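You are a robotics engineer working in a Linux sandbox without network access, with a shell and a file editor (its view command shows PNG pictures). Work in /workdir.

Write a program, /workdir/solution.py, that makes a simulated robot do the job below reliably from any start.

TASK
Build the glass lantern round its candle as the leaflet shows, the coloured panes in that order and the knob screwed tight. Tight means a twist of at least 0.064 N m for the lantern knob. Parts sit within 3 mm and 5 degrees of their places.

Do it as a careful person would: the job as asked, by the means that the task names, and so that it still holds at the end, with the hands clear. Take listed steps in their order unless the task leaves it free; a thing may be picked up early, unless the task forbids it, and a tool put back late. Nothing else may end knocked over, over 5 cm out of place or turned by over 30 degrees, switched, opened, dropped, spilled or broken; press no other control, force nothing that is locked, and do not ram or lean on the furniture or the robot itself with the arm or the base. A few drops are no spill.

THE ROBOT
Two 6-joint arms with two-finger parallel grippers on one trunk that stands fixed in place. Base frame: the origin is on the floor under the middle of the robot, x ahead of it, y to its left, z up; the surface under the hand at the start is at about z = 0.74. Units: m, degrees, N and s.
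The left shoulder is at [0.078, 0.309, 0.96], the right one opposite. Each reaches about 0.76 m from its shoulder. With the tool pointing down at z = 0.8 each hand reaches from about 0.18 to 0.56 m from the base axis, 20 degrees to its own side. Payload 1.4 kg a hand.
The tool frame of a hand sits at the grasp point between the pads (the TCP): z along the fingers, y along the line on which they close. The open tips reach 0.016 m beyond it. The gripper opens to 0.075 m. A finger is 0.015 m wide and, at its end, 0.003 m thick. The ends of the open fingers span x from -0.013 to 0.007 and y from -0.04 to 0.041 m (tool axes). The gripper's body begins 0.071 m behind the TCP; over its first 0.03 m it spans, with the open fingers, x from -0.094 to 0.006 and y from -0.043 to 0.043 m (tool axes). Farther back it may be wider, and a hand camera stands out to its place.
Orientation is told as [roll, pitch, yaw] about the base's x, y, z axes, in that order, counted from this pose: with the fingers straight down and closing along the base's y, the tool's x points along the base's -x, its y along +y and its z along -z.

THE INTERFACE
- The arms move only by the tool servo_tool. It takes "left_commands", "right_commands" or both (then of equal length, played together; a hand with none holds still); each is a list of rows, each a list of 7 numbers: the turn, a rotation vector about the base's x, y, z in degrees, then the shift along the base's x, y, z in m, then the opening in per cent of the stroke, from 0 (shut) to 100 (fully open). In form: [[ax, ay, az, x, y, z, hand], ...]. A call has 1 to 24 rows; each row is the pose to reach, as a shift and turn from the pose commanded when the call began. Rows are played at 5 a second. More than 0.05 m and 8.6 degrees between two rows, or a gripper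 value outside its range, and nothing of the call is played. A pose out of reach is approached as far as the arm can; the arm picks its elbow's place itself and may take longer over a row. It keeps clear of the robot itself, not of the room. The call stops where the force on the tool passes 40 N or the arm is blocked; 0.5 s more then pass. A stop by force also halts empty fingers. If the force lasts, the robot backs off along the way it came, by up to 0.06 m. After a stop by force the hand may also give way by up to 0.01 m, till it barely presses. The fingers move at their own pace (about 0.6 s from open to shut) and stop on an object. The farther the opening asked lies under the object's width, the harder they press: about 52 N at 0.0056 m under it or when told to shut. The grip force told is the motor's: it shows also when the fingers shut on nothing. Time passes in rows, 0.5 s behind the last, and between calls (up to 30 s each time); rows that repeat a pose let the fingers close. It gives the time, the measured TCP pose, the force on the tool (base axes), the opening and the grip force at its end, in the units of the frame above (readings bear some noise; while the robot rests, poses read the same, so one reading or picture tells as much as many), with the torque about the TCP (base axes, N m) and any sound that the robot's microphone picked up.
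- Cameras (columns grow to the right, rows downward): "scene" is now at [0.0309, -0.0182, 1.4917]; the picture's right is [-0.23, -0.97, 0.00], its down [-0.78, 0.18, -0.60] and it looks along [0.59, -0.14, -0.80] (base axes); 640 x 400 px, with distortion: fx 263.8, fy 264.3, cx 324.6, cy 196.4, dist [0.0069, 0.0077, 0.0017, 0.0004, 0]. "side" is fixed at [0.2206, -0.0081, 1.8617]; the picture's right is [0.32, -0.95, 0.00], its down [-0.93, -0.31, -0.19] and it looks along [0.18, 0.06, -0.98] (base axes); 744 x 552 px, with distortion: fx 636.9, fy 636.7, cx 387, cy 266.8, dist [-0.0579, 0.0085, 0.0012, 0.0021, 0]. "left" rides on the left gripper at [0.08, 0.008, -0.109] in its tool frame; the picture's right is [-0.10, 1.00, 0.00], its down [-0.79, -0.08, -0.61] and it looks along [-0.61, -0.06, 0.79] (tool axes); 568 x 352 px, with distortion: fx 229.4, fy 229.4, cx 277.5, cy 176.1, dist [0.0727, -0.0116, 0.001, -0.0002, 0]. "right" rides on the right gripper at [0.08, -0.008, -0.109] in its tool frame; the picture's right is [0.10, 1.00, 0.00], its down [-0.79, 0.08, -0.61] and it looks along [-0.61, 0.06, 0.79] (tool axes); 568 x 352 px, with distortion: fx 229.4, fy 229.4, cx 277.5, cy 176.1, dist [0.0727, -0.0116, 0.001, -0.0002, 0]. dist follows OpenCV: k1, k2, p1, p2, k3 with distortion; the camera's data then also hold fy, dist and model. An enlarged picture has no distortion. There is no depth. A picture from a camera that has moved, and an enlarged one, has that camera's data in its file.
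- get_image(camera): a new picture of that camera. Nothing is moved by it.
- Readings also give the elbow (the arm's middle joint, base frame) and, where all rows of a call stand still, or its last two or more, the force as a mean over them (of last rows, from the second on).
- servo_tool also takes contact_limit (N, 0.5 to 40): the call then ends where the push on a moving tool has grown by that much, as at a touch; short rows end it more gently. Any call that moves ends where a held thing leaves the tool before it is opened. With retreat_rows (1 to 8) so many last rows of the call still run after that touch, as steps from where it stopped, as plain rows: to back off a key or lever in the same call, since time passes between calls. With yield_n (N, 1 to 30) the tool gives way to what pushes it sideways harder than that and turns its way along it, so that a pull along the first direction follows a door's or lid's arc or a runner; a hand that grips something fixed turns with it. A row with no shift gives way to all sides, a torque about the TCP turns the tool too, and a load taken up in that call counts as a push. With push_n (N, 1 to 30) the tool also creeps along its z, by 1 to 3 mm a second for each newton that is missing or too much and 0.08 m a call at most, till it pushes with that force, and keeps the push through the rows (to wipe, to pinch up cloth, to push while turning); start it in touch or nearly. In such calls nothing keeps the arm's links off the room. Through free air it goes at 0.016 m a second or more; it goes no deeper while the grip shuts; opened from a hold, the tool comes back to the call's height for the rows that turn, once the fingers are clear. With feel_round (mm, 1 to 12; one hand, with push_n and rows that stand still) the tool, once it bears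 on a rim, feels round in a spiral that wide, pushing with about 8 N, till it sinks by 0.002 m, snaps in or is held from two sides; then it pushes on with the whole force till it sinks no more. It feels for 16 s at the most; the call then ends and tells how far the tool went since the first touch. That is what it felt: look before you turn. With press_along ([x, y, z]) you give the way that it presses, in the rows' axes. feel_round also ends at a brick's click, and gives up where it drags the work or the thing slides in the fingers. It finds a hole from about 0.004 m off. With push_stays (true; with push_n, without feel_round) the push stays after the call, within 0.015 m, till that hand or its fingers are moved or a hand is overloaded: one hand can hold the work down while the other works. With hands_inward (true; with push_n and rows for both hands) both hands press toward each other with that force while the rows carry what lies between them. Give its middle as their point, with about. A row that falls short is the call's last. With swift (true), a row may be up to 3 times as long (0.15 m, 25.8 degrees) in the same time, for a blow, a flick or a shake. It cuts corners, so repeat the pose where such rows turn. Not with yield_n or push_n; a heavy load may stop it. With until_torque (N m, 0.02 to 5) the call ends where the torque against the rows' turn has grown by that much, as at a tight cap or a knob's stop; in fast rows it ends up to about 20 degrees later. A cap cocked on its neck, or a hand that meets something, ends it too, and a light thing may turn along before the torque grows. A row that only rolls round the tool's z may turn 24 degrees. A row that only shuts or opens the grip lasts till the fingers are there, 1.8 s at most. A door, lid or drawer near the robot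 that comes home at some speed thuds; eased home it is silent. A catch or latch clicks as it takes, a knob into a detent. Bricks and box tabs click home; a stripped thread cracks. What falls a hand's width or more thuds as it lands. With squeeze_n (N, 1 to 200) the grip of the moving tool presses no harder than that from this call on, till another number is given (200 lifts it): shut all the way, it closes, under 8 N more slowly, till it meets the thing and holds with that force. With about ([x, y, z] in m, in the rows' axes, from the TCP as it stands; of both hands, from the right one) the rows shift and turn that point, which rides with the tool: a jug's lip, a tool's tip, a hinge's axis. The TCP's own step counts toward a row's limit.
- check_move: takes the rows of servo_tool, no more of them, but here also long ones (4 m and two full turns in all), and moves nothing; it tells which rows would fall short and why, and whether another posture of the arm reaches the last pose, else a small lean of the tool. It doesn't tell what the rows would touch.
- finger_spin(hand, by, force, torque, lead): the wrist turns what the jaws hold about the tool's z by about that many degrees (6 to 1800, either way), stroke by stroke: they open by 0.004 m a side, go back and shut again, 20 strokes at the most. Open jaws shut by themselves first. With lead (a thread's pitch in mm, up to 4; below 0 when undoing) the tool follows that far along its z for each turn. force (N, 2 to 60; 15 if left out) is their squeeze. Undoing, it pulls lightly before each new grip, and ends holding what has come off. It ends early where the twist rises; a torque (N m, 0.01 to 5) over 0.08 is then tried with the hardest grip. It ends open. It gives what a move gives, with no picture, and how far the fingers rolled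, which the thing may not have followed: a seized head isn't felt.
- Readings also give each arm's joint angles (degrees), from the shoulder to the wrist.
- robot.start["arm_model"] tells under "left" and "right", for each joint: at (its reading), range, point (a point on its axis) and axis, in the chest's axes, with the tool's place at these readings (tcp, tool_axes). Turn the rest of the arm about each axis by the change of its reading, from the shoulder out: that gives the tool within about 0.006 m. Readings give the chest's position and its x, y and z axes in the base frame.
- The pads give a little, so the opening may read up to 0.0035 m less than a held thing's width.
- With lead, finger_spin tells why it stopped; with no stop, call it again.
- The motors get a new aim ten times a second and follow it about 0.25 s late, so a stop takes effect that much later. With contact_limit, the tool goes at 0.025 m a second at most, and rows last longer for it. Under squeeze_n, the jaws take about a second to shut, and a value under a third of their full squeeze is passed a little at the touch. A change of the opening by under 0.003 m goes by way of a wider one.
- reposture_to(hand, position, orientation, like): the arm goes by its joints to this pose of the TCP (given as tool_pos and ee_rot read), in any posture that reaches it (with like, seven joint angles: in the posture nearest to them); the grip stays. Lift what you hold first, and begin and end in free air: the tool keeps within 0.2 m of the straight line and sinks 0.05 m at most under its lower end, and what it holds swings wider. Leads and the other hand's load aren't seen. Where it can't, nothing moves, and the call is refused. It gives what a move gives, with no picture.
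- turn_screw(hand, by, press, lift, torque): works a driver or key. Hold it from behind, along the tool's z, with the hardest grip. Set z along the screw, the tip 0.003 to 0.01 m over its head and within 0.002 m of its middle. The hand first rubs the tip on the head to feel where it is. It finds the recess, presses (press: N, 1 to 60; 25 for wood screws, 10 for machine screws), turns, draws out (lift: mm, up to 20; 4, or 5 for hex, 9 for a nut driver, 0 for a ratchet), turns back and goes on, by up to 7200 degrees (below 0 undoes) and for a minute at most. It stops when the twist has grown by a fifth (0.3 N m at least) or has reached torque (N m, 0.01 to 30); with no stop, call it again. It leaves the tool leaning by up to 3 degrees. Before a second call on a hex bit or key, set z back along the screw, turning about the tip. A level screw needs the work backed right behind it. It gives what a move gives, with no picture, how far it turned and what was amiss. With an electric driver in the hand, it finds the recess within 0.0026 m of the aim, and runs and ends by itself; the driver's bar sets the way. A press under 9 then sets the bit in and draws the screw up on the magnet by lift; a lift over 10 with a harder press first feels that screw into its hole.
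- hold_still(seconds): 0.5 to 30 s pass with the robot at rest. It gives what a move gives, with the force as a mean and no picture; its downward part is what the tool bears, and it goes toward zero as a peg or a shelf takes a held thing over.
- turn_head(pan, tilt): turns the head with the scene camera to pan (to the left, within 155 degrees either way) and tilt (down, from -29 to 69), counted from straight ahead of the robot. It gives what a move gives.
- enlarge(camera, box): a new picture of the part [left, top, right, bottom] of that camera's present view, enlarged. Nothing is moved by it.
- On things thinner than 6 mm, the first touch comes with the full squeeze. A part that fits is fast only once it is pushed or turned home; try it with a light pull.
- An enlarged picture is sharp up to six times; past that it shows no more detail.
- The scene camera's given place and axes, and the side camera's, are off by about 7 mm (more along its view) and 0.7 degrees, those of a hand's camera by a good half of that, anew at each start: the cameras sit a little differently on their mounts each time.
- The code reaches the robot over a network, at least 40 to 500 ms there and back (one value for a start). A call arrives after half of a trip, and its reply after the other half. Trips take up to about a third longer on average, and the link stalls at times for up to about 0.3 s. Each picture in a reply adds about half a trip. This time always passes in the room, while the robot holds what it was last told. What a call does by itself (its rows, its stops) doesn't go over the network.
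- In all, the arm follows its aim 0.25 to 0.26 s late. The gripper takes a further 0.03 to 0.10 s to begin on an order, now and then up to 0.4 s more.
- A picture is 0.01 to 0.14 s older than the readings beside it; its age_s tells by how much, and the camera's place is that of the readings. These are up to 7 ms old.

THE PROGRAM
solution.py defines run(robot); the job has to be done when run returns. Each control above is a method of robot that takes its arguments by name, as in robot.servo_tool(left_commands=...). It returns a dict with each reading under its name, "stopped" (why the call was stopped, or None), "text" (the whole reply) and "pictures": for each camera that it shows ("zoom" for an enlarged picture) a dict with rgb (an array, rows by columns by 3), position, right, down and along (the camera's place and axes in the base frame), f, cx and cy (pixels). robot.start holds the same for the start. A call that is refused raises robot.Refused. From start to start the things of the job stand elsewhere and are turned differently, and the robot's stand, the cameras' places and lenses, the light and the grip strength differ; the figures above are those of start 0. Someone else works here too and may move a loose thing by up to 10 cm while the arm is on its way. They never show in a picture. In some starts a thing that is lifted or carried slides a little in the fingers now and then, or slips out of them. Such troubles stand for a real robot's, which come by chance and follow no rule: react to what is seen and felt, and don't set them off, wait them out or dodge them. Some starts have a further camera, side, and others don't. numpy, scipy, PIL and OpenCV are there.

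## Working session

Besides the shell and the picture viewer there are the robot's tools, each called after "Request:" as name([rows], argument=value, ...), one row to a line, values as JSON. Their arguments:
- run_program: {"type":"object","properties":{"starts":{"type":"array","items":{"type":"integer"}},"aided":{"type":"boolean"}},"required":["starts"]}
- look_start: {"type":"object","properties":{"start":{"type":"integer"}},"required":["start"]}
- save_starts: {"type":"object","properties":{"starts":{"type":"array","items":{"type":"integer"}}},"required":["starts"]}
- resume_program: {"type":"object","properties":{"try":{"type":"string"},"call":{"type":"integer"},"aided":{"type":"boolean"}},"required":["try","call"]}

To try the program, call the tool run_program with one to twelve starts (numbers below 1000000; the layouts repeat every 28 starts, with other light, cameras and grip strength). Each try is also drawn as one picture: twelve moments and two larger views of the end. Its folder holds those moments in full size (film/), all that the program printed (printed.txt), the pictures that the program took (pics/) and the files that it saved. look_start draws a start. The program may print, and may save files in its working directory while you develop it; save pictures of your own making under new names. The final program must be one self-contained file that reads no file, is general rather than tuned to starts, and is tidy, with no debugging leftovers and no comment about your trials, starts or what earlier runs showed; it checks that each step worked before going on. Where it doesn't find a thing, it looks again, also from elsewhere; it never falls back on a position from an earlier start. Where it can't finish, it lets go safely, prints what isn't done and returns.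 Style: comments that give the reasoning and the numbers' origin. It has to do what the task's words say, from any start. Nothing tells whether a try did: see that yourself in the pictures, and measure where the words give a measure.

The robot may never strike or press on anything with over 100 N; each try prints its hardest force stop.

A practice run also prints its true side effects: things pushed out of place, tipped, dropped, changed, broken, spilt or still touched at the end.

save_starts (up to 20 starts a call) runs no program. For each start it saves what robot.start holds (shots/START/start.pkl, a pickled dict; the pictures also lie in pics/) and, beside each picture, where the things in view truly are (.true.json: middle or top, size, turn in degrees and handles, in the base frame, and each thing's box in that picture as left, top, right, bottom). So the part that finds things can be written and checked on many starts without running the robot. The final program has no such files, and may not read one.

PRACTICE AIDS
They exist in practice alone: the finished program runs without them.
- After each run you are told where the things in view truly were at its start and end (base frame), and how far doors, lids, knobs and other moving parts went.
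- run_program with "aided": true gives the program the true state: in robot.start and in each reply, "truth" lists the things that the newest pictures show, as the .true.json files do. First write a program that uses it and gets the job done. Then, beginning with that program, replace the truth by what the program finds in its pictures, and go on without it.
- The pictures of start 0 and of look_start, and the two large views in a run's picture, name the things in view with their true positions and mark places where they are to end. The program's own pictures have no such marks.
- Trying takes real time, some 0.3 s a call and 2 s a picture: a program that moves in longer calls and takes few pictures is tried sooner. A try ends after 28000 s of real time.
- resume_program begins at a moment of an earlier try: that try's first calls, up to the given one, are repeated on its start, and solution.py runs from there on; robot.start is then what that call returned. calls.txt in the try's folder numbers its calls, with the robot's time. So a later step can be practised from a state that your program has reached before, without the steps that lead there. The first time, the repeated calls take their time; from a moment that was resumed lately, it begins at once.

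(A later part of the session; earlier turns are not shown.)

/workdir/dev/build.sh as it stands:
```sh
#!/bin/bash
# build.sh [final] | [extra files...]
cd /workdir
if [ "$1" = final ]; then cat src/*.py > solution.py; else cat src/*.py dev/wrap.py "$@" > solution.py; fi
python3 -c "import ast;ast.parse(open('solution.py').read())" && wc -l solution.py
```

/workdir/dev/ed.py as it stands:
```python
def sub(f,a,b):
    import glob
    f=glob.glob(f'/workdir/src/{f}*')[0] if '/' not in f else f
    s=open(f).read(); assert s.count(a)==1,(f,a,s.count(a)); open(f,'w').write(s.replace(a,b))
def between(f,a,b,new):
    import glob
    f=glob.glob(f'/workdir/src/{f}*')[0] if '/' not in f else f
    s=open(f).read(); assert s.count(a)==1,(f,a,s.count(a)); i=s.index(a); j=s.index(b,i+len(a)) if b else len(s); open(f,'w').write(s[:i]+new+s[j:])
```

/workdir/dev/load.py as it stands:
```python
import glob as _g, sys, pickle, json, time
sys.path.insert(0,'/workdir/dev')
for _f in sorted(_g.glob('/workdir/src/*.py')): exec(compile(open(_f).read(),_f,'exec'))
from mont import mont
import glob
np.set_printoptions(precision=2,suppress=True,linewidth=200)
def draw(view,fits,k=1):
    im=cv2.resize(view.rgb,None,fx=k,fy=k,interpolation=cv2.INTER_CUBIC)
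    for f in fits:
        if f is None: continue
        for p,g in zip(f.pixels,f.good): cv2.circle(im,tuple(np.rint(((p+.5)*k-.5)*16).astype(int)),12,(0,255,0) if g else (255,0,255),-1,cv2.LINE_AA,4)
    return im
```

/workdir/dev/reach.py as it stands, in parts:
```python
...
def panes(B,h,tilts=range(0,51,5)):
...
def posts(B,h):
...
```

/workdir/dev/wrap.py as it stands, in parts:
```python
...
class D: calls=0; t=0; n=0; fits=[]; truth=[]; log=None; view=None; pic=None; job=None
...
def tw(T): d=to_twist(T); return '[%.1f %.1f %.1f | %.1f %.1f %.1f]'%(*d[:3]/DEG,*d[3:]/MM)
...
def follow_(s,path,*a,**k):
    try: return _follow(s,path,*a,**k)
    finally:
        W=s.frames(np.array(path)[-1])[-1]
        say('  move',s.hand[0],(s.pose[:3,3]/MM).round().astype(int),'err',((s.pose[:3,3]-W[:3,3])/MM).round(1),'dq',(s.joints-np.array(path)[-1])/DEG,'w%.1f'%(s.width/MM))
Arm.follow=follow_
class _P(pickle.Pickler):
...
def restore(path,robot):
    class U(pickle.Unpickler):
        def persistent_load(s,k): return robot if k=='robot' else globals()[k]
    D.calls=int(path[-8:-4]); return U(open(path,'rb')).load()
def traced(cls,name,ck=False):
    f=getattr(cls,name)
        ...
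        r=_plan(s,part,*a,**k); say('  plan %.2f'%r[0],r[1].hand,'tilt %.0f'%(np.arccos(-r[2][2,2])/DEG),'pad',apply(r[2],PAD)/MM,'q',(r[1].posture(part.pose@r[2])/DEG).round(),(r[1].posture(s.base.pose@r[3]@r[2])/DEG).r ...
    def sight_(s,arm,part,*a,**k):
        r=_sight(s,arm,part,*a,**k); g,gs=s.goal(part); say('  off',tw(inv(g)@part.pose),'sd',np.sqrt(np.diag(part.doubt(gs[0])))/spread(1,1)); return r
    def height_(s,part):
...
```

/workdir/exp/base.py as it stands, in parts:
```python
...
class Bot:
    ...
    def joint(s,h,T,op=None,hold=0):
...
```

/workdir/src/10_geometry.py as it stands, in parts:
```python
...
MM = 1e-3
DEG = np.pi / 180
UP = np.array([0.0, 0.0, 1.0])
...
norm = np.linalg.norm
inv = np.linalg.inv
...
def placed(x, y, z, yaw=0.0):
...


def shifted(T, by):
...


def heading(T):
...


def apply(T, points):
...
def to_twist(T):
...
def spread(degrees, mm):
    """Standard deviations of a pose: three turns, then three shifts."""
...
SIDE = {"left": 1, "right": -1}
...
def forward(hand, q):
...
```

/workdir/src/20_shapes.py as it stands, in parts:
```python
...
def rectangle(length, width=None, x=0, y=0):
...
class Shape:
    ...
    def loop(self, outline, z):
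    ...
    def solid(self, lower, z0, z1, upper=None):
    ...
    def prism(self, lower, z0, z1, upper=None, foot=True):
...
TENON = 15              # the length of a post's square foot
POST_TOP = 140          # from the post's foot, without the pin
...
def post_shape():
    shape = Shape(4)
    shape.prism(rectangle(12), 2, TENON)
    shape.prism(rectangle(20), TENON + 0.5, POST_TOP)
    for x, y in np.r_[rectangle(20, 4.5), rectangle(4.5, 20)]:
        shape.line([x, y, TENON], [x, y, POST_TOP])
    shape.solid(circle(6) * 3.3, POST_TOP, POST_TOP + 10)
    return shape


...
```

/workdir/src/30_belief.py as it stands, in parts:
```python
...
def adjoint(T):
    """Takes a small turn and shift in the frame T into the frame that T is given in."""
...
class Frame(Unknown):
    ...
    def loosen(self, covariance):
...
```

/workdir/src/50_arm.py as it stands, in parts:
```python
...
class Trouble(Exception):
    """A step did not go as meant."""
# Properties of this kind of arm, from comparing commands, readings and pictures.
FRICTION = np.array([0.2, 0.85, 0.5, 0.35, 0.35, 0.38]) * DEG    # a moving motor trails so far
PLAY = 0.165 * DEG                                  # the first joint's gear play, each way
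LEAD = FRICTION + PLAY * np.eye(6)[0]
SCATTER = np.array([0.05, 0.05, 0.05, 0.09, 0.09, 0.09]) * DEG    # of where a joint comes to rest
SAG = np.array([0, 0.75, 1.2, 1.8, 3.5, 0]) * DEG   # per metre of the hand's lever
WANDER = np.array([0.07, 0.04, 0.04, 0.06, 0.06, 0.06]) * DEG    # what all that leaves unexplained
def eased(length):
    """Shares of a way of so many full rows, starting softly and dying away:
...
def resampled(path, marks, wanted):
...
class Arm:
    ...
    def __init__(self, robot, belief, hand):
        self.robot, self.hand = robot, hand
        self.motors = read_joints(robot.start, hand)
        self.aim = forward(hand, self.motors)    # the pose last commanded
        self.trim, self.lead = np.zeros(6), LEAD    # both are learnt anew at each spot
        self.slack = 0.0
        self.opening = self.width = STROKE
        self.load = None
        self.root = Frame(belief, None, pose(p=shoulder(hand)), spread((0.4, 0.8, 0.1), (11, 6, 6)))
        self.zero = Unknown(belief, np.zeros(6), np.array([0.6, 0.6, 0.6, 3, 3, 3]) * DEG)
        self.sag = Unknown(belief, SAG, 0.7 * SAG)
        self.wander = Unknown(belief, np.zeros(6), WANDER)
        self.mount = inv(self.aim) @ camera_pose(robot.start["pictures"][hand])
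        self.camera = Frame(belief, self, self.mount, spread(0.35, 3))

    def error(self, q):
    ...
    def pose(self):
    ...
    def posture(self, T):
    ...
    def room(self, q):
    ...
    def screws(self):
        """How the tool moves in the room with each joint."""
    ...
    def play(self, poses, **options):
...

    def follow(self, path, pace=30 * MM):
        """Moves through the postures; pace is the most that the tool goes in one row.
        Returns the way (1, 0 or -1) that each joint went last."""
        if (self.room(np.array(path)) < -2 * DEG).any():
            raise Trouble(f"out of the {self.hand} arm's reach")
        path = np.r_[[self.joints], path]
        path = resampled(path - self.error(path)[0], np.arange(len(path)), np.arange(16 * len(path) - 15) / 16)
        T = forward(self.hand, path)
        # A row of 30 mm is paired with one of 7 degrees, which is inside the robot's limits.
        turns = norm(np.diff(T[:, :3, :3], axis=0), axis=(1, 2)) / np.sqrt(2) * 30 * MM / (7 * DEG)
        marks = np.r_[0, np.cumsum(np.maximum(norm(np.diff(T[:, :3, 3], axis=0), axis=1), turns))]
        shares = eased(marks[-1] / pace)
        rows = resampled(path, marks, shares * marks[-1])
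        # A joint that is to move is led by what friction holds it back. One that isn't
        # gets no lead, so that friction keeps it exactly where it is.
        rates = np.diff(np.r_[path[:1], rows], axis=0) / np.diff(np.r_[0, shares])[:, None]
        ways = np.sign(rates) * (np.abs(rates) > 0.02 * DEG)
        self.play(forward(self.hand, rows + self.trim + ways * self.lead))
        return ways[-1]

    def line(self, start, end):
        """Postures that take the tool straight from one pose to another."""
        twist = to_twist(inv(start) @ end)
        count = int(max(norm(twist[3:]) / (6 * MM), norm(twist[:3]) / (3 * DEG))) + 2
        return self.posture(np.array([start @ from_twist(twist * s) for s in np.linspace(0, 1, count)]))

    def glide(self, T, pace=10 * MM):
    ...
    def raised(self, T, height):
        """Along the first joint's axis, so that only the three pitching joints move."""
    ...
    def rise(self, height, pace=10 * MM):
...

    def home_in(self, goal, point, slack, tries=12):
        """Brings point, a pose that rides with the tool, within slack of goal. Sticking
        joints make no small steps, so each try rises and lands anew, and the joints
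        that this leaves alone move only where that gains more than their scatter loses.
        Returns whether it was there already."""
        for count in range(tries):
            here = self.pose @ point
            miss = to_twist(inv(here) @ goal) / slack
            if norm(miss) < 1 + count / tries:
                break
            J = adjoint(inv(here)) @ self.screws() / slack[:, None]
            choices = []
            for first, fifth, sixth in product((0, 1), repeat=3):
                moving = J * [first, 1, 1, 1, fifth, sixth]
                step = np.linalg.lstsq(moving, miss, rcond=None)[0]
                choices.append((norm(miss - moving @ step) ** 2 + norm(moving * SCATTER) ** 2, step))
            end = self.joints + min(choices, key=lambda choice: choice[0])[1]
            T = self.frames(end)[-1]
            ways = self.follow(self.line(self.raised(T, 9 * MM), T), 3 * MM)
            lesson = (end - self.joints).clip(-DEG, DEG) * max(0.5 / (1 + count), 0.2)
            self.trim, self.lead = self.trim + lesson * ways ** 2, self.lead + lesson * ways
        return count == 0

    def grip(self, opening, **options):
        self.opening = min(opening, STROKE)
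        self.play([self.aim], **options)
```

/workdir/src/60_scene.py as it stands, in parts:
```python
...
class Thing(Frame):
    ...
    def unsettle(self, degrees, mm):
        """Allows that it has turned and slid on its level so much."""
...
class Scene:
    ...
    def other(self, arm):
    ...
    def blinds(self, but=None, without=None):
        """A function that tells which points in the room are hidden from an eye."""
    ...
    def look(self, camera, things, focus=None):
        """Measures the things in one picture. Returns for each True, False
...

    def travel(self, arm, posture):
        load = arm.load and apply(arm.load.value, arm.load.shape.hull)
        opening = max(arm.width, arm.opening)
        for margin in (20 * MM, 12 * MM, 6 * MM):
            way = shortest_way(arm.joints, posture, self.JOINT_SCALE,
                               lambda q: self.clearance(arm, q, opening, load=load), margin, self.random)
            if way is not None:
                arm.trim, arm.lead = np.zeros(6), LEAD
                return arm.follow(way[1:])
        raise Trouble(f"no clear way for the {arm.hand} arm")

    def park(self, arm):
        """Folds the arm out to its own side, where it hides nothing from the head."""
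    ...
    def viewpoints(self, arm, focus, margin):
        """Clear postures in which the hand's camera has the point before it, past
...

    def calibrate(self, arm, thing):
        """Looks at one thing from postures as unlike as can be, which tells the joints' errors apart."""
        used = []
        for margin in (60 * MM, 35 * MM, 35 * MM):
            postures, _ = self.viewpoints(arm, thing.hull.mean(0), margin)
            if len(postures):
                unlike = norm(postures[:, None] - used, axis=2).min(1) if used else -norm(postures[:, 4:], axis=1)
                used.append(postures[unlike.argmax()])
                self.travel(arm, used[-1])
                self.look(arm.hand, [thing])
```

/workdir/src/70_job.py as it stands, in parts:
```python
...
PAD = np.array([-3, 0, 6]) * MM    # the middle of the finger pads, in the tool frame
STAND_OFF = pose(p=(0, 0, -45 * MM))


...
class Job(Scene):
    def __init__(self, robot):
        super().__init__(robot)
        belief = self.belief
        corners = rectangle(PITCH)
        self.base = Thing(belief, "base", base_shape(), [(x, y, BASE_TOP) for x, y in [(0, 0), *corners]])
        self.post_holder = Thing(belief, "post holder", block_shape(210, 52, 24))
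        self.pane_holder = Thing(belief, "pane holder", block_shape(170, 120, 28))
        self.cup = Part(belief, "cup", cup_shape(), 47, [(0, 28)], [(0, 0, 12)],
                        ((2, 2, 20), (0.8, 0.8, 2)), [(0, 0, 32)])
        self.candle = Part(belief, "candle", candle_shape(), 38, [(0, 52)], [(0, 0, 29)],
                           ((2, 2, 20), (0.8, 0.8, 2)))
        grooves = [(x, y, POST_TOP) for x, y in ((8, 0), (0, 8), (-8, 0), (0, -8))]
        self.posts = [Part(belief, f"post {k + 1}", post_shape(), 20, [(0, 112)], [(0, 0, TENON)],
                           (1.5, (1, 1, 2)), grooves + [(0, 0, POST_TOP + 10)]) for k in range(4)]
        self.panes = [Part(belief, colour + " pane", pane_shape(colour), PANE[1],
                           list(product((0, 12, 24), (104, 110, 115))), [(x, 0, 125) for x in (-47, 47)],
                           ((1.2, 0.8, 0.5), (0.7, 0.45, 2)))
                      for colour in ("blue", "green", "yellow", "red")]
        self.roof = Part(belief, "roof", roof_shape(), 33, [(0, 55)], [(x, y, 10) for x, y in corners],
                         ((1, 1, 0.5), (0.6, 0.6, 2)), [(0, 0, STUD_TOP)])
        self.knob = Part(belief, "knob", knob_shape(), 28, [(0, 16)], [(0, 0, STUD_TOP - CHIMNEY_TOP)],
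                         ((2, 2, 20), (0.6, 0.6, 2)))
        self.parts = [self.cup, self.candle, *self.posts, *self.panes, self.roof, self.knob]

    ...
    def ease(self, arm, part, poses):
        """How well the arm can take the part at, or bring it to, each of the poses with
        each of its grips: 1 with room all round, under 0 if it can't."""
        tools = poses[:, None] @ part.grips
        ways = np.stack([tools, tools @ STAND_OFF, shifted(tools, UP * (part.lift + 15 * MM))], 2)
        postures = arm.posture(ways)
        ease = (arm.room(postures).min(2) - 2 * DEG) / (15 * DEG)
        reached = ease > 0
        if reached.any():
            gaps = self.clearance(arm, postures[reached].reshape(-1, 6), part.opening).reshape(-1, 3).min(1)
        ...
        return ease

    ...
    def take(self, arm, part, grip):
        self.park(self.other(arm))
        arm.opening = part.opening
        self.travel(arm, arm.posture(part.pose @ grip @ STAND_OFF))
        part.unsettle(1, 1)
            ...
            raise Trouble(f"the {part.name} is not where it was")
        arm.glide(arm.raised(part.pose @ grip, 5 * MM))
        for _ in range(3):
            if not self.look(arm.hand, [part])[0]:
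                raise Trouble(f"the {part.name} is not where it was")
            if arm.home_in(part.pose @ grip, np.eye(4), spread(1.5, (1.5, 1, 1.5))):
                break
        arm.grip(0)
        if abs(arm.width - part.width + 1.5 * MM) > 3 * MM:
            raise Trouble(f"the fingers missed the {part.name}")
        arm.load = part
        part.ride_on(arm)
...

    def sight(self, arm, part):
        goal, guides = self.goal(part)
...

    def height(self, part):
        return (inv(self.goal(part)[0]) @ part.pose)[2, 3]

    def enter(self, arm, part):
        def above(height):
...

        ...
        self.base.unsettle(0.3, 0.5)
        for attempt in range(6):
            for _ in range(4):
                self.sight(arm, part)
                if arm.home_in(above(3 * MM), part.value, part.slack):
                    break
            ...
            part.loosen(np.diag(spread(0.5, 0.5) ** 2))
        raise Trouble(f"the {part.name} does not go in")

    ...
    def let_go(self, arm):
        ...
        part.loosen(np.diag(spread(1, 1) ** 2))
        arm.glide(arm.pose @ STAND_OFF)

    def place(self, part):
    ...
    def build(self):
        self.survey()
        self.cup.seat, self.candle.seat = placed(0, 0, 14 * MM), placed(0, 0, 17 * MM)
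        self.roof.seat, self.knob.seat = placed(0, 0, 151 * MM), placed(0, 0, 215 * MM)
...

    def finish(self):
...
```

View /workdir/view/a.png

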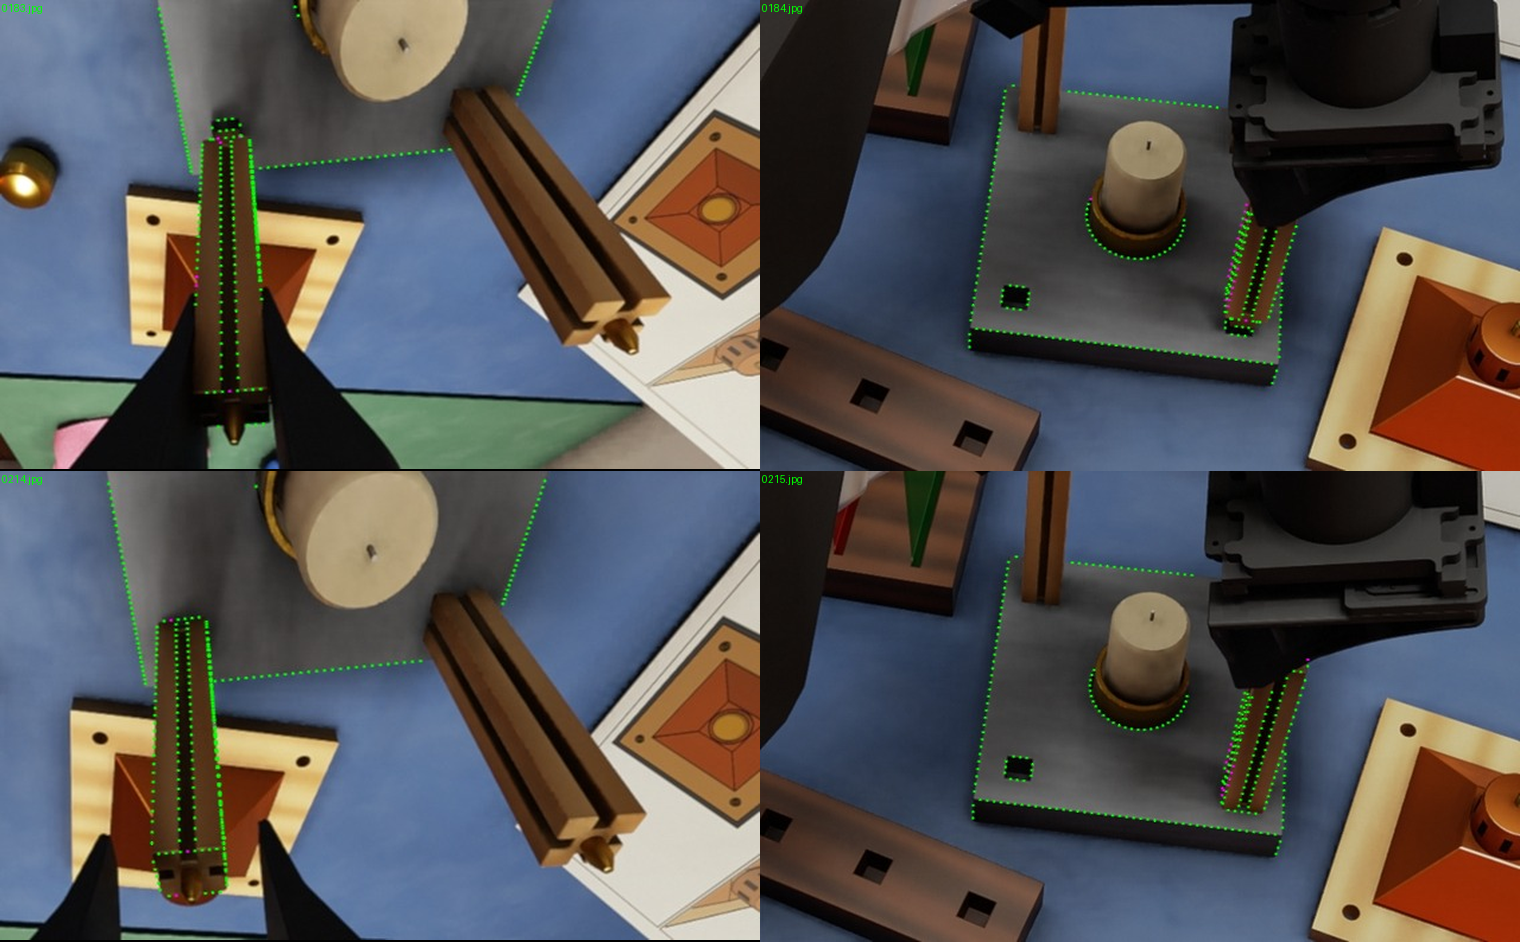

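```bash
cd /workdir
python3 - <<'E'
import sys; sys.path.insert(0,'dev')
from ed import *
sub('50','''        self.trim, self.lead = np.zeros(6), LEAD    # both are learnt anew at each spot
''','''        self.trim, self.landings = np.zeros(6), np.zeros(6)    # learnt anew at each spot
''')
between('50','FRICTION = np','PLAY =','')
sub('50','''LEAD = FRICTION + PLAY * np.eye(6)[0]
SCATTER = np.array([0.05, 0.05, 0.05, 0.09, 0.09, 0.09]) * DEG    # of where a joint comes to rest
''','''SWING = np.array([0.8, 1.4, 1.3, 1, 1, 1]) * DEG    # a move that surely gets past friction and play
SCATTER = np.array([0.05, 0.15, 0.15, 0.1, 0.09, 0.1]) * DEG    # of where a joint comes to rest
''')
between('50','    def follow(','    def line(','''    def follow(self, path, pace=30 * MM):
        """Moves through the postures; pace is the most that the tool goes in one row."""
        if (self.room(np.array(path)) < -2 * DEG).any():
            raise Trouble(f"out of the {self.hand} arm's reach")
        path = np.r_[[self.joints], path]
        path = resampled(path - self.error(path)[0], np.arange(len(path)), np.arange(16 * len(path) - 15) / 16)
        T = forward(self.hand, path)
        # A row of 30 mm is paired with one of 7 degrees, which is inside the robot's limits.
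        turns = norm(np.diff(T[:, :3, :3], axis=0), axis=(1, 2)) / np.sqrt(2) * 30 * MM / (7 * DEG)
        marks = np.r_[0, np.cumsum(np.maximum(norm(np.diff(T[:, :3, 3], axis=0), axis=1), turns))]
        self.play(forward(self.hand, resampled(path, marks, eased(marks[-1] / pace) * marks[-1]) + self.trim))

''')
between('50','    def home_in(','    def grip(','''    def miss(self, goal, point, slack):
        """How far point, a pose that rides with the tool, is from goal in units
        of slack, and how far it goes with each joint."""
        here = inv(self.pose @ point)
        return to_twist(here @ goal) / slack, adjoint(here) @ self.screws() / slack[:, None]

    def hop(self):
        """A rise by about 18 mm, without the joints that would only half come unstuck."""
        step = np.linalg.solve(self.screws(), np.r_[0, 0, 0, 18 * MM * UP])
        return step * (np.abs(step) > SWING)

    def home_in(self, goal, point, slack, tries=10):
        """Brings point within slack of goal. Sticking joints make no small steps, so each
        try hops and lands anew. The other joints swing out and back with it, but only
        where that gains more than their scatter loses."""
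        for count in range(tries):
            miss, J = self.miss(goal, point, slack)
            if norm(miss) < 1 + count / tries and count:
                break
            hop, choices = self.hop(), []
            for moving in product(*[(1,) if step else (0, 1) for step in hop]):
                step = np.linalg.lstsq(J * moving, miss, rcond=None)[0]
                choices.append((norm(miss - J @ step) ** 2 + norm(J * moving * SCATTER) ** 2, moving, step))
            _, moving, step = min(choices)
            end = self.joints + step
            self.follow([end + np.where(hop, hop, -SWING * moving), end], 5 * MM)
            self.landings += moving
            self.trim += moving * (end - self.joints).clip(-2 * DEG, 2 * DEG) / self.landings.clip(1, 4)

    def dip(self, goal, point, slack):
        """Goes on down from a landing with the joints of the hop; friction holds the rest."""
        miss, J = self.miss(goal, point, slack)
        self.follow([self.joints + np.linalg.lstsq(J * (self.hop() != 0), miss, rcond=None)[0]], 3 * MM)

''')
sub('60','arm.trim, arm.lead = np.zeros(6), LEAD','arm.trim[:] = arm.landings[:] = 0')
sub('20','''    shape.prism(rectangle(20), TENON + 0.5, POST_TOP)
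    for x, y in np.r_[rectangle(20, 4.5), rectangle(4.5, 20)]:
        shape.line([x, y, TENON], [x, y, POST_TOP])
''','''    shape.solid(rectangle(20), TENON + 0.5, POST_TOP)
    side = np.array([10 - 10j, 10 - 2.25j, 5 - 2.25j, 5 + 2.25j, 10 + 2.25j])    # with its groove
    outline = np.array([(corner.real, corner.imag) for k in range(4) for corner in side * 1j ** k])
    shape.loop(outline, TENON + 0.5)
    shape.loop(outline, POST_TOP)
    for x, y in outline[np.abs(outline).max(1) > 9]:
        shape.line([x, y, TENON], [x, y, POST_TOP])
''')
sub('60','''    def travel(self, arm, posture):
        load = arm.load and apply(arm.load.value, arm.load.shape.hull)
        opening = max(arm.width, arm.opening)
''','''    def travel(self, arm, posture):
        load = arm.load and apply(arm.load.value, arm.load.shape.hull)
        opening = max(arm.width, arm.opening)
''')
sub('60','''    def calibrate(''','''    def watch(self, arm, points):
        """Puts a hand where its camera shows the points, near by and across the other hand's
        line of sight. Returns whether there is such a place."""
        focus, hidden = points.mean(0), self.blinds(without=arm)
        postures, eyes = self.viewpoints(arm, focus, 35 * MM)
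        theirs = focus - self.other(arm).camera.pose[:3, 3]
        merits = [(1 - hidden(eye, points).mean()) * norm(np.cross(focus - eye, theirs)) / norm(focus - eye) ** 2
                  / (1 + 0.1 * norm(posture - arm.joints)) for posture, eye in zip(postures, eyes)]
        if not any(merits):
            return False
        self.travel(arm, postures[np.argmax(merits)])
        return True

    def calibrate(''')
sub('70','''STAND_OFF = pose(p=(0, 0, -45 * MM))
''','''

def stand_off(tool):
    """Where the open fingers are clear of the part that they hold at that pose."""
    return shifted(tool @ pose(p=(0, 0, -20 * MM)), 40 * MM * UP)
''')
sub('70','tools @ STAND_OFF','stand_off(tools)')
sub('70','part.pose @ grip @ STAND_OFF','stand_off(part.pose @ grip)')
sub('70','arm.pose @ STAND_OFF','stand_off(arm.pose)')
between('70','''        for _ in range(3):
            if not self.look(arm.hand, [part])[0]:''','        arm.grip(0)','''        for _ in range(3):
            if not self.look(arm.hand, [part])[0]:
                raise Trouble(f"the {part.name} is not where it was")
            aim = part.pose @ grip, np.eye(4), spread(2.5, 2)
            if norm(arm.miss(*aim)[0]) < 1.2:
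                break
            arm.home_in(*aim, 3)
''')
sub('70','arm.glide(arm.raised(part.pose @ grip, 5 * MM))','arm.glide(part.pose @ grip)')
between('70','    def sight(','    def height(','''    def sight(self, part, cameras):
        goal, guides = self.goal(part)
        things = list(dict.fromkeys([self.base, *guides, part]))
        focus = np.r_[part.hull, apply(goal, part.shape.hull), self.base.hull]
        for camera in cameras:
            self.look(camera, things, focus)

''')
between('70','        for attempt in range(6):','        raise Trouble(f"the {part.name} does not go in")','''        cameras = [arm.hand, "scene"]
        if self.watch(self.other(arm), apply(self.goal(part)[0], part.marks + 3 * MM * UP)):
            cameras.append(self.other(arm).hand)
        self.sight(part, cameras)
        for attempt in range(6):
            for _ in range(3):
                arm.home_in(above(5 * MM), part.value, part.slack)
                self.sight(part, cameras)
                if norm(arm.miss(above(5 * MM), part.value, part.slack)[0]) < 1.4:
                    break
            arm.dip(above(-7 * MM), part.value, part.slack)
            if self.height(part) < part.depth - 3 * MM:
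                return
            self.sight(part, cameras)
            arm.rise(15 * MM, 4 * MM)
            part.loosen(np.diag(spread(0.5, 0.5) ** 2))
            for guide in self.goal(part)[1]:
                guide.unsettle(0.5, 0.3)
            self.sight(part, cameras)
''')
sub('70','''        self.sight(arm, part)
        part.seated''','''        self.sight(part, self.cameras)
        part.seated''')
sub('70','placed(0, 0, 14 * MM), placed(0, 0, 17 * MM)','placed(0, 0, 10 * MM), placed(0, 0, 14.5 * MM)')
sub('70','[(0, 28)], [(0, 0, 12)]','[(0, 30)], [(0, 0, 16)]')
sub('70','[(0, 0, 29)]','[(0, 0, 27.5)]')
s=open('src/70_job.py').read().replace(', 2))',', 3))').replace('spread(2.5, 3))','spread(2.5, 2))').replace('(0.3, 0.3, 3))','(0.3, 0.3, 2))');open('src/70_job.py','w').write(s)
sub('dev/wrap.py','''    def sight_(s,arm,part,*a,**k):
        r=_sight(s,arm,part,*a,**k)''','''    def sight_(s,part,*a,**k):
        r=_sight(s,part,*a,**k)''')
sub('dev/wrap.py',"""'w%.1f'%(s.width/MM))""","""'w%.1f'%(s.width/MM),'F',getattr(s,'reply',{}).get(s.hand+'_ft_force'))""")
sub('dev/wrap.py','''    D.calls=int(path[-8:-4]); return U(open(path,'rb')).load()
''','''    D.calls=int(path[-8:-4]); old=U(open(path,'rb')).load()
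    new=Job(types.SimpleNamespace(start=pickle.load(open('/workdir/shots/0/start.pkl','rb'))))
    pairs=list(zip(old.belief.unknowns,new.belief.unknowns))+[(old.arms[h],new.arms[h]) for h in SIDE]
    for o,n in pairs:
        for k,v in n.__dict__.items():
            if k not in o.__dict__ or (isinstance(o,Thing) and k not in('belief','slot','value','parent','known','seat','seated','name')): setattr(o,k,v)
    for k,v in new.__dict__.items():
        if k not in old.__dict__: setattr(old,k,v)
    return old
''')
E
grep -n ", 3))" src/70_job.py
cat > dev/off.py <<'E'
# offline: load a checkpoint
exec(open('/workdir/dev/load.py').read())
import os; os.makedirs('/tmp/off',exist_ok=True); os.chdir('/tmp/off')
exec(open('/workdir/dev/wrap.py').read())
def say(*a): print(*a)
def ck(run,n=None):
    fs=sorted(glob.glob(f'/workdir/runs/{run}/dbg/ck*.pkl')); return restore(fs[-1] if n is None else f'/workdir/runs/{run}/dbg/ck{n:04d}.pkl',None)
E
python3 - <<'E'
exec(open('/workdir/dev/off.py').read())
J=ck('014_start17');a=J.arms['left'];J.arms['right'].motors=np.array([-60,-15,10,-25,0,0])*DEG
for t in J.things:
    if t is not J.base and not getattr(t,'seated',0): t.known=False
a.zero.value*=0
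p=J.panes[0];p.seat=placed(0,.055,.026);p.lift=p.depth
for d in (.40,.44,.48,.52,.55):
    row=[]
    for ang in (15,30,38,45,52,60,75,90):
        az=-40*DEG;J.base.value=placed(.06+d*np.cos(az),.3+d*np.sin(az),.74,az-ang*DEG)
        e=J.ease(a,p,J.base.pose@p.seat@p.turns);k,g=np.unravel_index(e.argmax(),e.shape)
        row.append('%5.2f t%2d %2d,%3d'%(max(e.max(),-1),round(np.arccos(-p.grips[g,2,2])/DEG),*np.rint(apply(p.grips[g],PAD)[::2]/MM)))
    print(d,' | '.join(row))
print(tw(a.stand))
E
```

```text
40:                        ((2, 2, 20), (0.8, 0.8, 3)), [(0, 0, 32)])
42:                           ((2, 2, 20), (0.8, 0.8, 3)))
45:                           (1.5, (1, 1, 3)), grooves + [(0, 0, POST_TOP + 10)]) for k in range(4)]
48:                           ((1.2, 0.8, 0.5), (0.7, 0.45, 3)))
51:                         ((1, 1, 0.5), (0.6, 0.6, 3)), [(0, 0, STUD_TOP)])
53:                         ((2, 2, 20), (0.6, 0.6, 3)))
233:        for post, k in zip(self.posts, (0, 1, 3, 3)):
0.4  1.00 t20  0,104 |  1.00 t25  0,104 |  1.00 t30  0,104 |  1.00 t30  0,104 |  1.00 t35  0,104 |  1.00 t50  0,115 | -0.05 t60 24,104 | -1.00 t10  0,104
0.44  1.00 t25  0,104 |  1.00 t30  0,104 |  1.00 t30  0,104 |  1.00 t35  0,104 |  1.00 t45  0,110 |  1.00 t50 12,104 | -0.76 t65 24,104 | -1.00 t10  0,104
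0.48  1.00 t30  0,104 |  1.00 t35  0,104 |  1.00 t40  0,110 |  1.00 t45  0,110 |  1.00 t50 12,104 |  0.73 t60 12,115 | -1.00 t10  0,104 | -1.00 t10  0,104
0.52  1.00 t40  0,110 |  1.00 t45  0,110 |  1.00 t50  0,115 |  1.00 t55 12,110 |  0.51 t60 12,115 | -0.52 t65 12,104 | -1.00 t10  0,104 | -1.00 t10  0,104
0.55  1.00 t45  0,110 |  1.00 t55 12,110 |  1.00 t60 12,115 |  0.38 t60  0,115 | -0.03 t65  0,115 | -1.00 t10  0,104 | -1.00 t10  0,104 | -1.00 t10  0,104
[0.5 -0.4 -0.0 | 10.6 6.0 -2.6]
```

```bash
cd /workdir && sed -i 's/(0, 1, 3, 3))/(0, 1, 3, 2))/' src/70_job.py && python3 - <<'E'
exec(open('/workdir/dev/off.py').read())
for r in ('014_start13','014_start17'):
  J=ck(r);a=J.arms['left']
  print(J.votes, tw(J.leaflet.pose))
  for p in J.panes:
    p.lift=.02;e=J.ease(a,p,p.pose@p.turns).clip(-1,1).max(0).reshape(9,-1);p.lift=p.depth;b=J.ease(a,p,J.base.pose@p.seat@p.turns).clip(-1,1).max(0).reshape(9,-1)
    print(p.name,e.max(0)[4:],b.max(0)[4:])
E
```

```text
[[0.   0.   1.   0.  ]
 [0.75 0.   0.   0.  ]
 [0.   0.   0.   1.  ]
 [0.   1.   0.   0.  ]] [0.0 -0.0 -2.5 | 745.7 147.6 740.0]
blue pane [-1.    0.54  1.    1.    1.    1.    1.    1.    1.    1.    0.93  0.81  0.62] [-1.   -1.   -1.   -1.   -1.   -1.   -1.   -0.39 -0.26 -1.   -1.   -1.   -1.  ]
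green pane [-1.   -0.86  1.    1.    1.    1.    1.    1.    1.    1.    1.    1.    1.  ] [-1.   -1.   -1.   -1.   -1.    0.21  1.    1.    1.    1.    1.   -1.   -1.  ]
yellow pane [-1.    0.81  1.    1.    1.    1.    1.    1.    1.    1.    1.    1.    1.  ] [-1.   -0.27  0.25  0.69  1.    1.    1.    1.    1.    1.    1.    0.44 -1.  ]
red pane [-1.    0.35  1.    1.    1.    1.    1.    1.    1.    1.    0.92  0.81  0.6 ] [-1.   -0.27  0.51  1.    1.    1.    1.    1.    1.    1.    1.    0.45 -1.  ]
[[0. 0. 1. 0.]
 [1. 0. 0. 0.]
 [0. 0. 0. 1.]
 [0. 1. 0. 0.]] [0.0 -0.0 2.6 | 631.7 -23.3 740.0]
blue pane [1.   1.   1.   1.   1.   1.   1.   1.   1.   1.   0.93 0.82 0.62] [-1.   -1.   -1.   -1.   -1.   -1.   -1.   -1.   -1.    0.11  0.78 -1.   -1.  ]
green pane [ 1.    1.    0.85  0.7   0.59  0.67 -1.   -1.   -1.   -1.   -1.   -1.   -1.  ] [-1.   -1.   -1.   -1.   -1.   -1.   -0.14 -1.   -1.   -1.   -1.   -1.   -1.  ]
yellow pane [1. 1. 1. 1. 1. 1. 1. 1. 1. 1. 1. 1. 1.] [-1.   -1.   -0.06 -0.18 -1.   -1.   -1.   -1.   -1.   -1.   -1.   -1.   -1.  ]
red pane [ 1.    1.    1.    1.    1.    1.    1.    1.    1.    0.84  0.54 -1.   -1.  ] [-1.   -1.   -0.09 -0.37 -1.   -1.   -1.   -1.   -1.   -1.   -1.   -1.   -1.  ]
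```

```bash
cd /workdir && cat > exp/f3.py <<'E'
def main(robot):
    if 'start13' in os.getcwd():
        J=restore('/workdir/runs/014_start13/dbg/ck0243.pkl',robot); a=J.arms['left']; p=J.posts[3]
        p.lift=0.02;e=J.ease(a,p,p.pose@p.turns);g=p.turns[e[:,5].argmax()]@p.grips[5]
        J.travel(a,a.posture(stand_off(p.pose@g)));a.glide(p.pose@g);a.home_in(p.pose@g,np.eye(4),spread(2.5,2),3);a.grip(0)
        B=J.base.pose;H=inv(B)@a.pose
        for x,y,w in ((0,-10,0),(0,-20,0),(0,-30,0),(0,-30,10),(0,-30,20),(0,-30,30),(0,-30,45)):
            G=shifted(B,np.array([x,y,0])*MM)@placed(0,0,0,w*DEG)
            a.glide(G@H,4*MM);J.base.unsettle(6,10);J.look('left',[J.base]);J.look('scene',[J.base])
            say('BASE',(J.base.pose-B)[:3,3]/MM,(heading(J.base.pose)-heading(B))/DEG,a.reply['left_ft_torque'])
        a.grip(p.opening);a.glide(stand_off(a.pose))
    else:
        J=restore('/workdir/runs/014_start17/dbg/ck0218.pkl',robot); J.park(J.arms['right']); J.finish()
E
dev/build.sh exp/f3.py
```

```text
1499 solution.py
```

Request:
resume_program(try="014_start13", call=243, aided=true)

```text
start 13: the program ran to its end; ended at 459 s after 27 calls; force stops 0; side effects: none; picture: runs/016_start13/film.png
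truly, at the start (base frame, m): lantern base middle [0.503, 0.103, 0.753], turned -77.0 degrees; grooved post middle [0.37, 0.299, 0.824], turned -94.0 degrees; grooved post middle [0.367, 0.245, 0.824], turned -94.0 degrees; grooved post middle [0.363, 0.192, 0.824], turned -94.0 degrees; grooved post middle [0.359, 0.138, 0.824], turned -94.0 degrees; red glass pane middle [0.576, 0.288, 0.809], turned 9.0 degrees; yellow glass pane middle [0.563, 0.366, 0.809], turned 9.0 degrees; green glass pane middle [0.583, 0.246, 0.809], turned 9.0 degrees; blue glass pane middle [0.57, 0.325, 0.809], turned 9.0 degrees; brass candle cup middle [0.29, 0.205, 0.756], turned 2.0 degrees; cream pillar candle middle [0.304, -0.147, 0.778], turned -98.0 degrees; lantern roof middle [0.478, -0.085, 0.776], turned -2.0 degrees; lantern knob middle [0.359, -0.007, 0.754], turned -46.0 degrees; post holder middle [0.365, 0.219, 0.752], turned -94.0 degrees; pane holder middle [0.573, 0.306, 0.754], turned -81.0 degrees; pink face cloth middle [0.38, -0.388, 0.757], its own corners [[0.374, -0.298, 0.743], [0.342, -0.413, 0.743], [0.45, -0.417, 0.753], [0.472, -0.301, 0.743]], 42% lying open
truly, at the end (base frame, m): lantern base middle [0.488, 0.08, 0.753], turned -42.0 degrees; grooved post middle [0.41, 0.076, 0.826], turned -43.0 degrees; grooved post middle [0.491, 0.003, 0.826], turned -132.0 degrees; grooved post middle [0.484, 0.158, 0.826], turned -42.0 degrees; grooved post middle [0.565, 0.084, 0.826], turned -42.0 degrees; red glass pane middle [0.576, 0.288, 0.809], turned 9.0 degrees; yellow glass pane middle [0.563, 0.366, 0.809], turned 9.0 degrees; green glass pane middle [0.583, 0.246, 0.809], turned 9.0 degrees; blue glass pane middle [0.57, 0.325, 0.809],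 turned 9.0 degrees; brass candle cup middle [0.487, 0.08, 0.766], turned 131.0 degrees; cream pillar candle middle [0.488, 0.08, 0.793], turned -51.0 degrees; lantern roof middle [0.48, -0.095, 0.776], turned -3.0 degrees; lantern knob middle [0.359, -0.007, 0.754], turned -46.0 degrees; post holder middle [0.364, 0.219, 0.752], turned -94.0 degrees; purple votive candle middle [0.324, -0.54, 0.774], turned -90.0 degrees; pane holder middle [0.573, 0.306, 0.754], turned -81.0 degrees
```

Request:
resume_program(try="014_start17", call=218, aided=true)

```text
start 17: the program ran to its end; ended at 946 s after 190 calls; force stops 0; side effects: lantern pane blue is still touched; picture: runs/017_start17/film.png
truly, at the start (base frame, m): lantern base middle [0.463, -0.021, 0.753], turned -92.0 degrees; grooved post middle [0.309, 0.279, 0.824], turned -86.0 degrees; grooved post middle [0.313, 0.225, 0.824], turned -86.0 degrees; grooved post middle [0.317, 0.171, 0.824], turned -86.0 degrees; grooved post middle [0.321, 0.117, 0.824], turned -86.0 degrees; red glass pane middle [0.479, 0.191, 0.809], turned 5.0 degrees; yellow glass pane middle [0.473, 0.271, 0.809], turned 5.0 degrees; green glass pane middle [0.483, 0.149, 0.809], turned 5.0 degrees; blue glass pane middle [0.476, 0.229, 0.809], turned 5.0 degrees; brass candle cup middle [0.321, -0.064, 0.756], turned 105.0 degrees; cream pillar candle middle [0.479, -0.165, 0.778], turned -4.0 degrees; lantern roof middle [0.472, -0.275, 0.776], turned 86.0 degrees; lantern knob middle [0.276, -0.279, 0.754], turned 141.0 degrees; post holder middle [0.315, 0.198, 0.752], turned -86.0 degrees; pane holder middle [0.478, 0.21, 0.754], turned -85.0 degrees; leaflet middle [0.667, -0.016, 0.873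], turned -91.0 degrees
truly, at the end (base frame, m): lantern base middle [0.463, -0.021, 0.753], turned -92.0 degrees; grooved post middle [0.41, 0.036, 0.826], turned 178.0 degrees; grooved post middle [0.406, -0.074, 0.826], turned 178.0 degrees; grooved post middle [0.52, 0.032, 0.826], turned 178.0 degrees; grooved post middle [0.516, -0.078, 0.826], turned 177.0 degrees; red glass pane middle [0.478, 0.191, 0.809], turned 5.0 degrees; yellow glass pane middle [0.472, 0.27, 0.809], turned 5.0 degrees; green glass pane middle [0.482, 0.15, 0.809], turned 5.0 degrees; blue glass pane middle [0.525, -0.027, 0.976], turned -91.0 degrees; brass candle cup middle [0.464, -0.021, 0.766], turned 163.0 degrees; cream pillar candle middle [0.464, -0.02, 0.793], turned 13.0 degrees; lantern roof middle [0.472, -0.275, 0.776], turned 86.0 degrees; lantern knob middle [0.276, -0.279, 0.754], turned 141.0 degrees; leaflet middle [0.667, -0.016, 0.873], turned -91.0 degrees; pane holder middle [0.477, 0.21, 0.754], turned -85.0 degrees; post holder middle [0.315, 0.196, 0.752], turned -86.0 degrees
CRASH  in place
    self.enter(arm, part)
    ~~~~~~~~~~^^^^^^^^^^^
  File "solution.py", line 1459, in g
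    try: return f(s,*a,**k)
                ~^^^^^^^^^^
  File "solution.py", line 1335, in enter
    raise Trouble(f"the {part.name} does not go in")
<run_path>.Trouble: the blue pane does not go in
```

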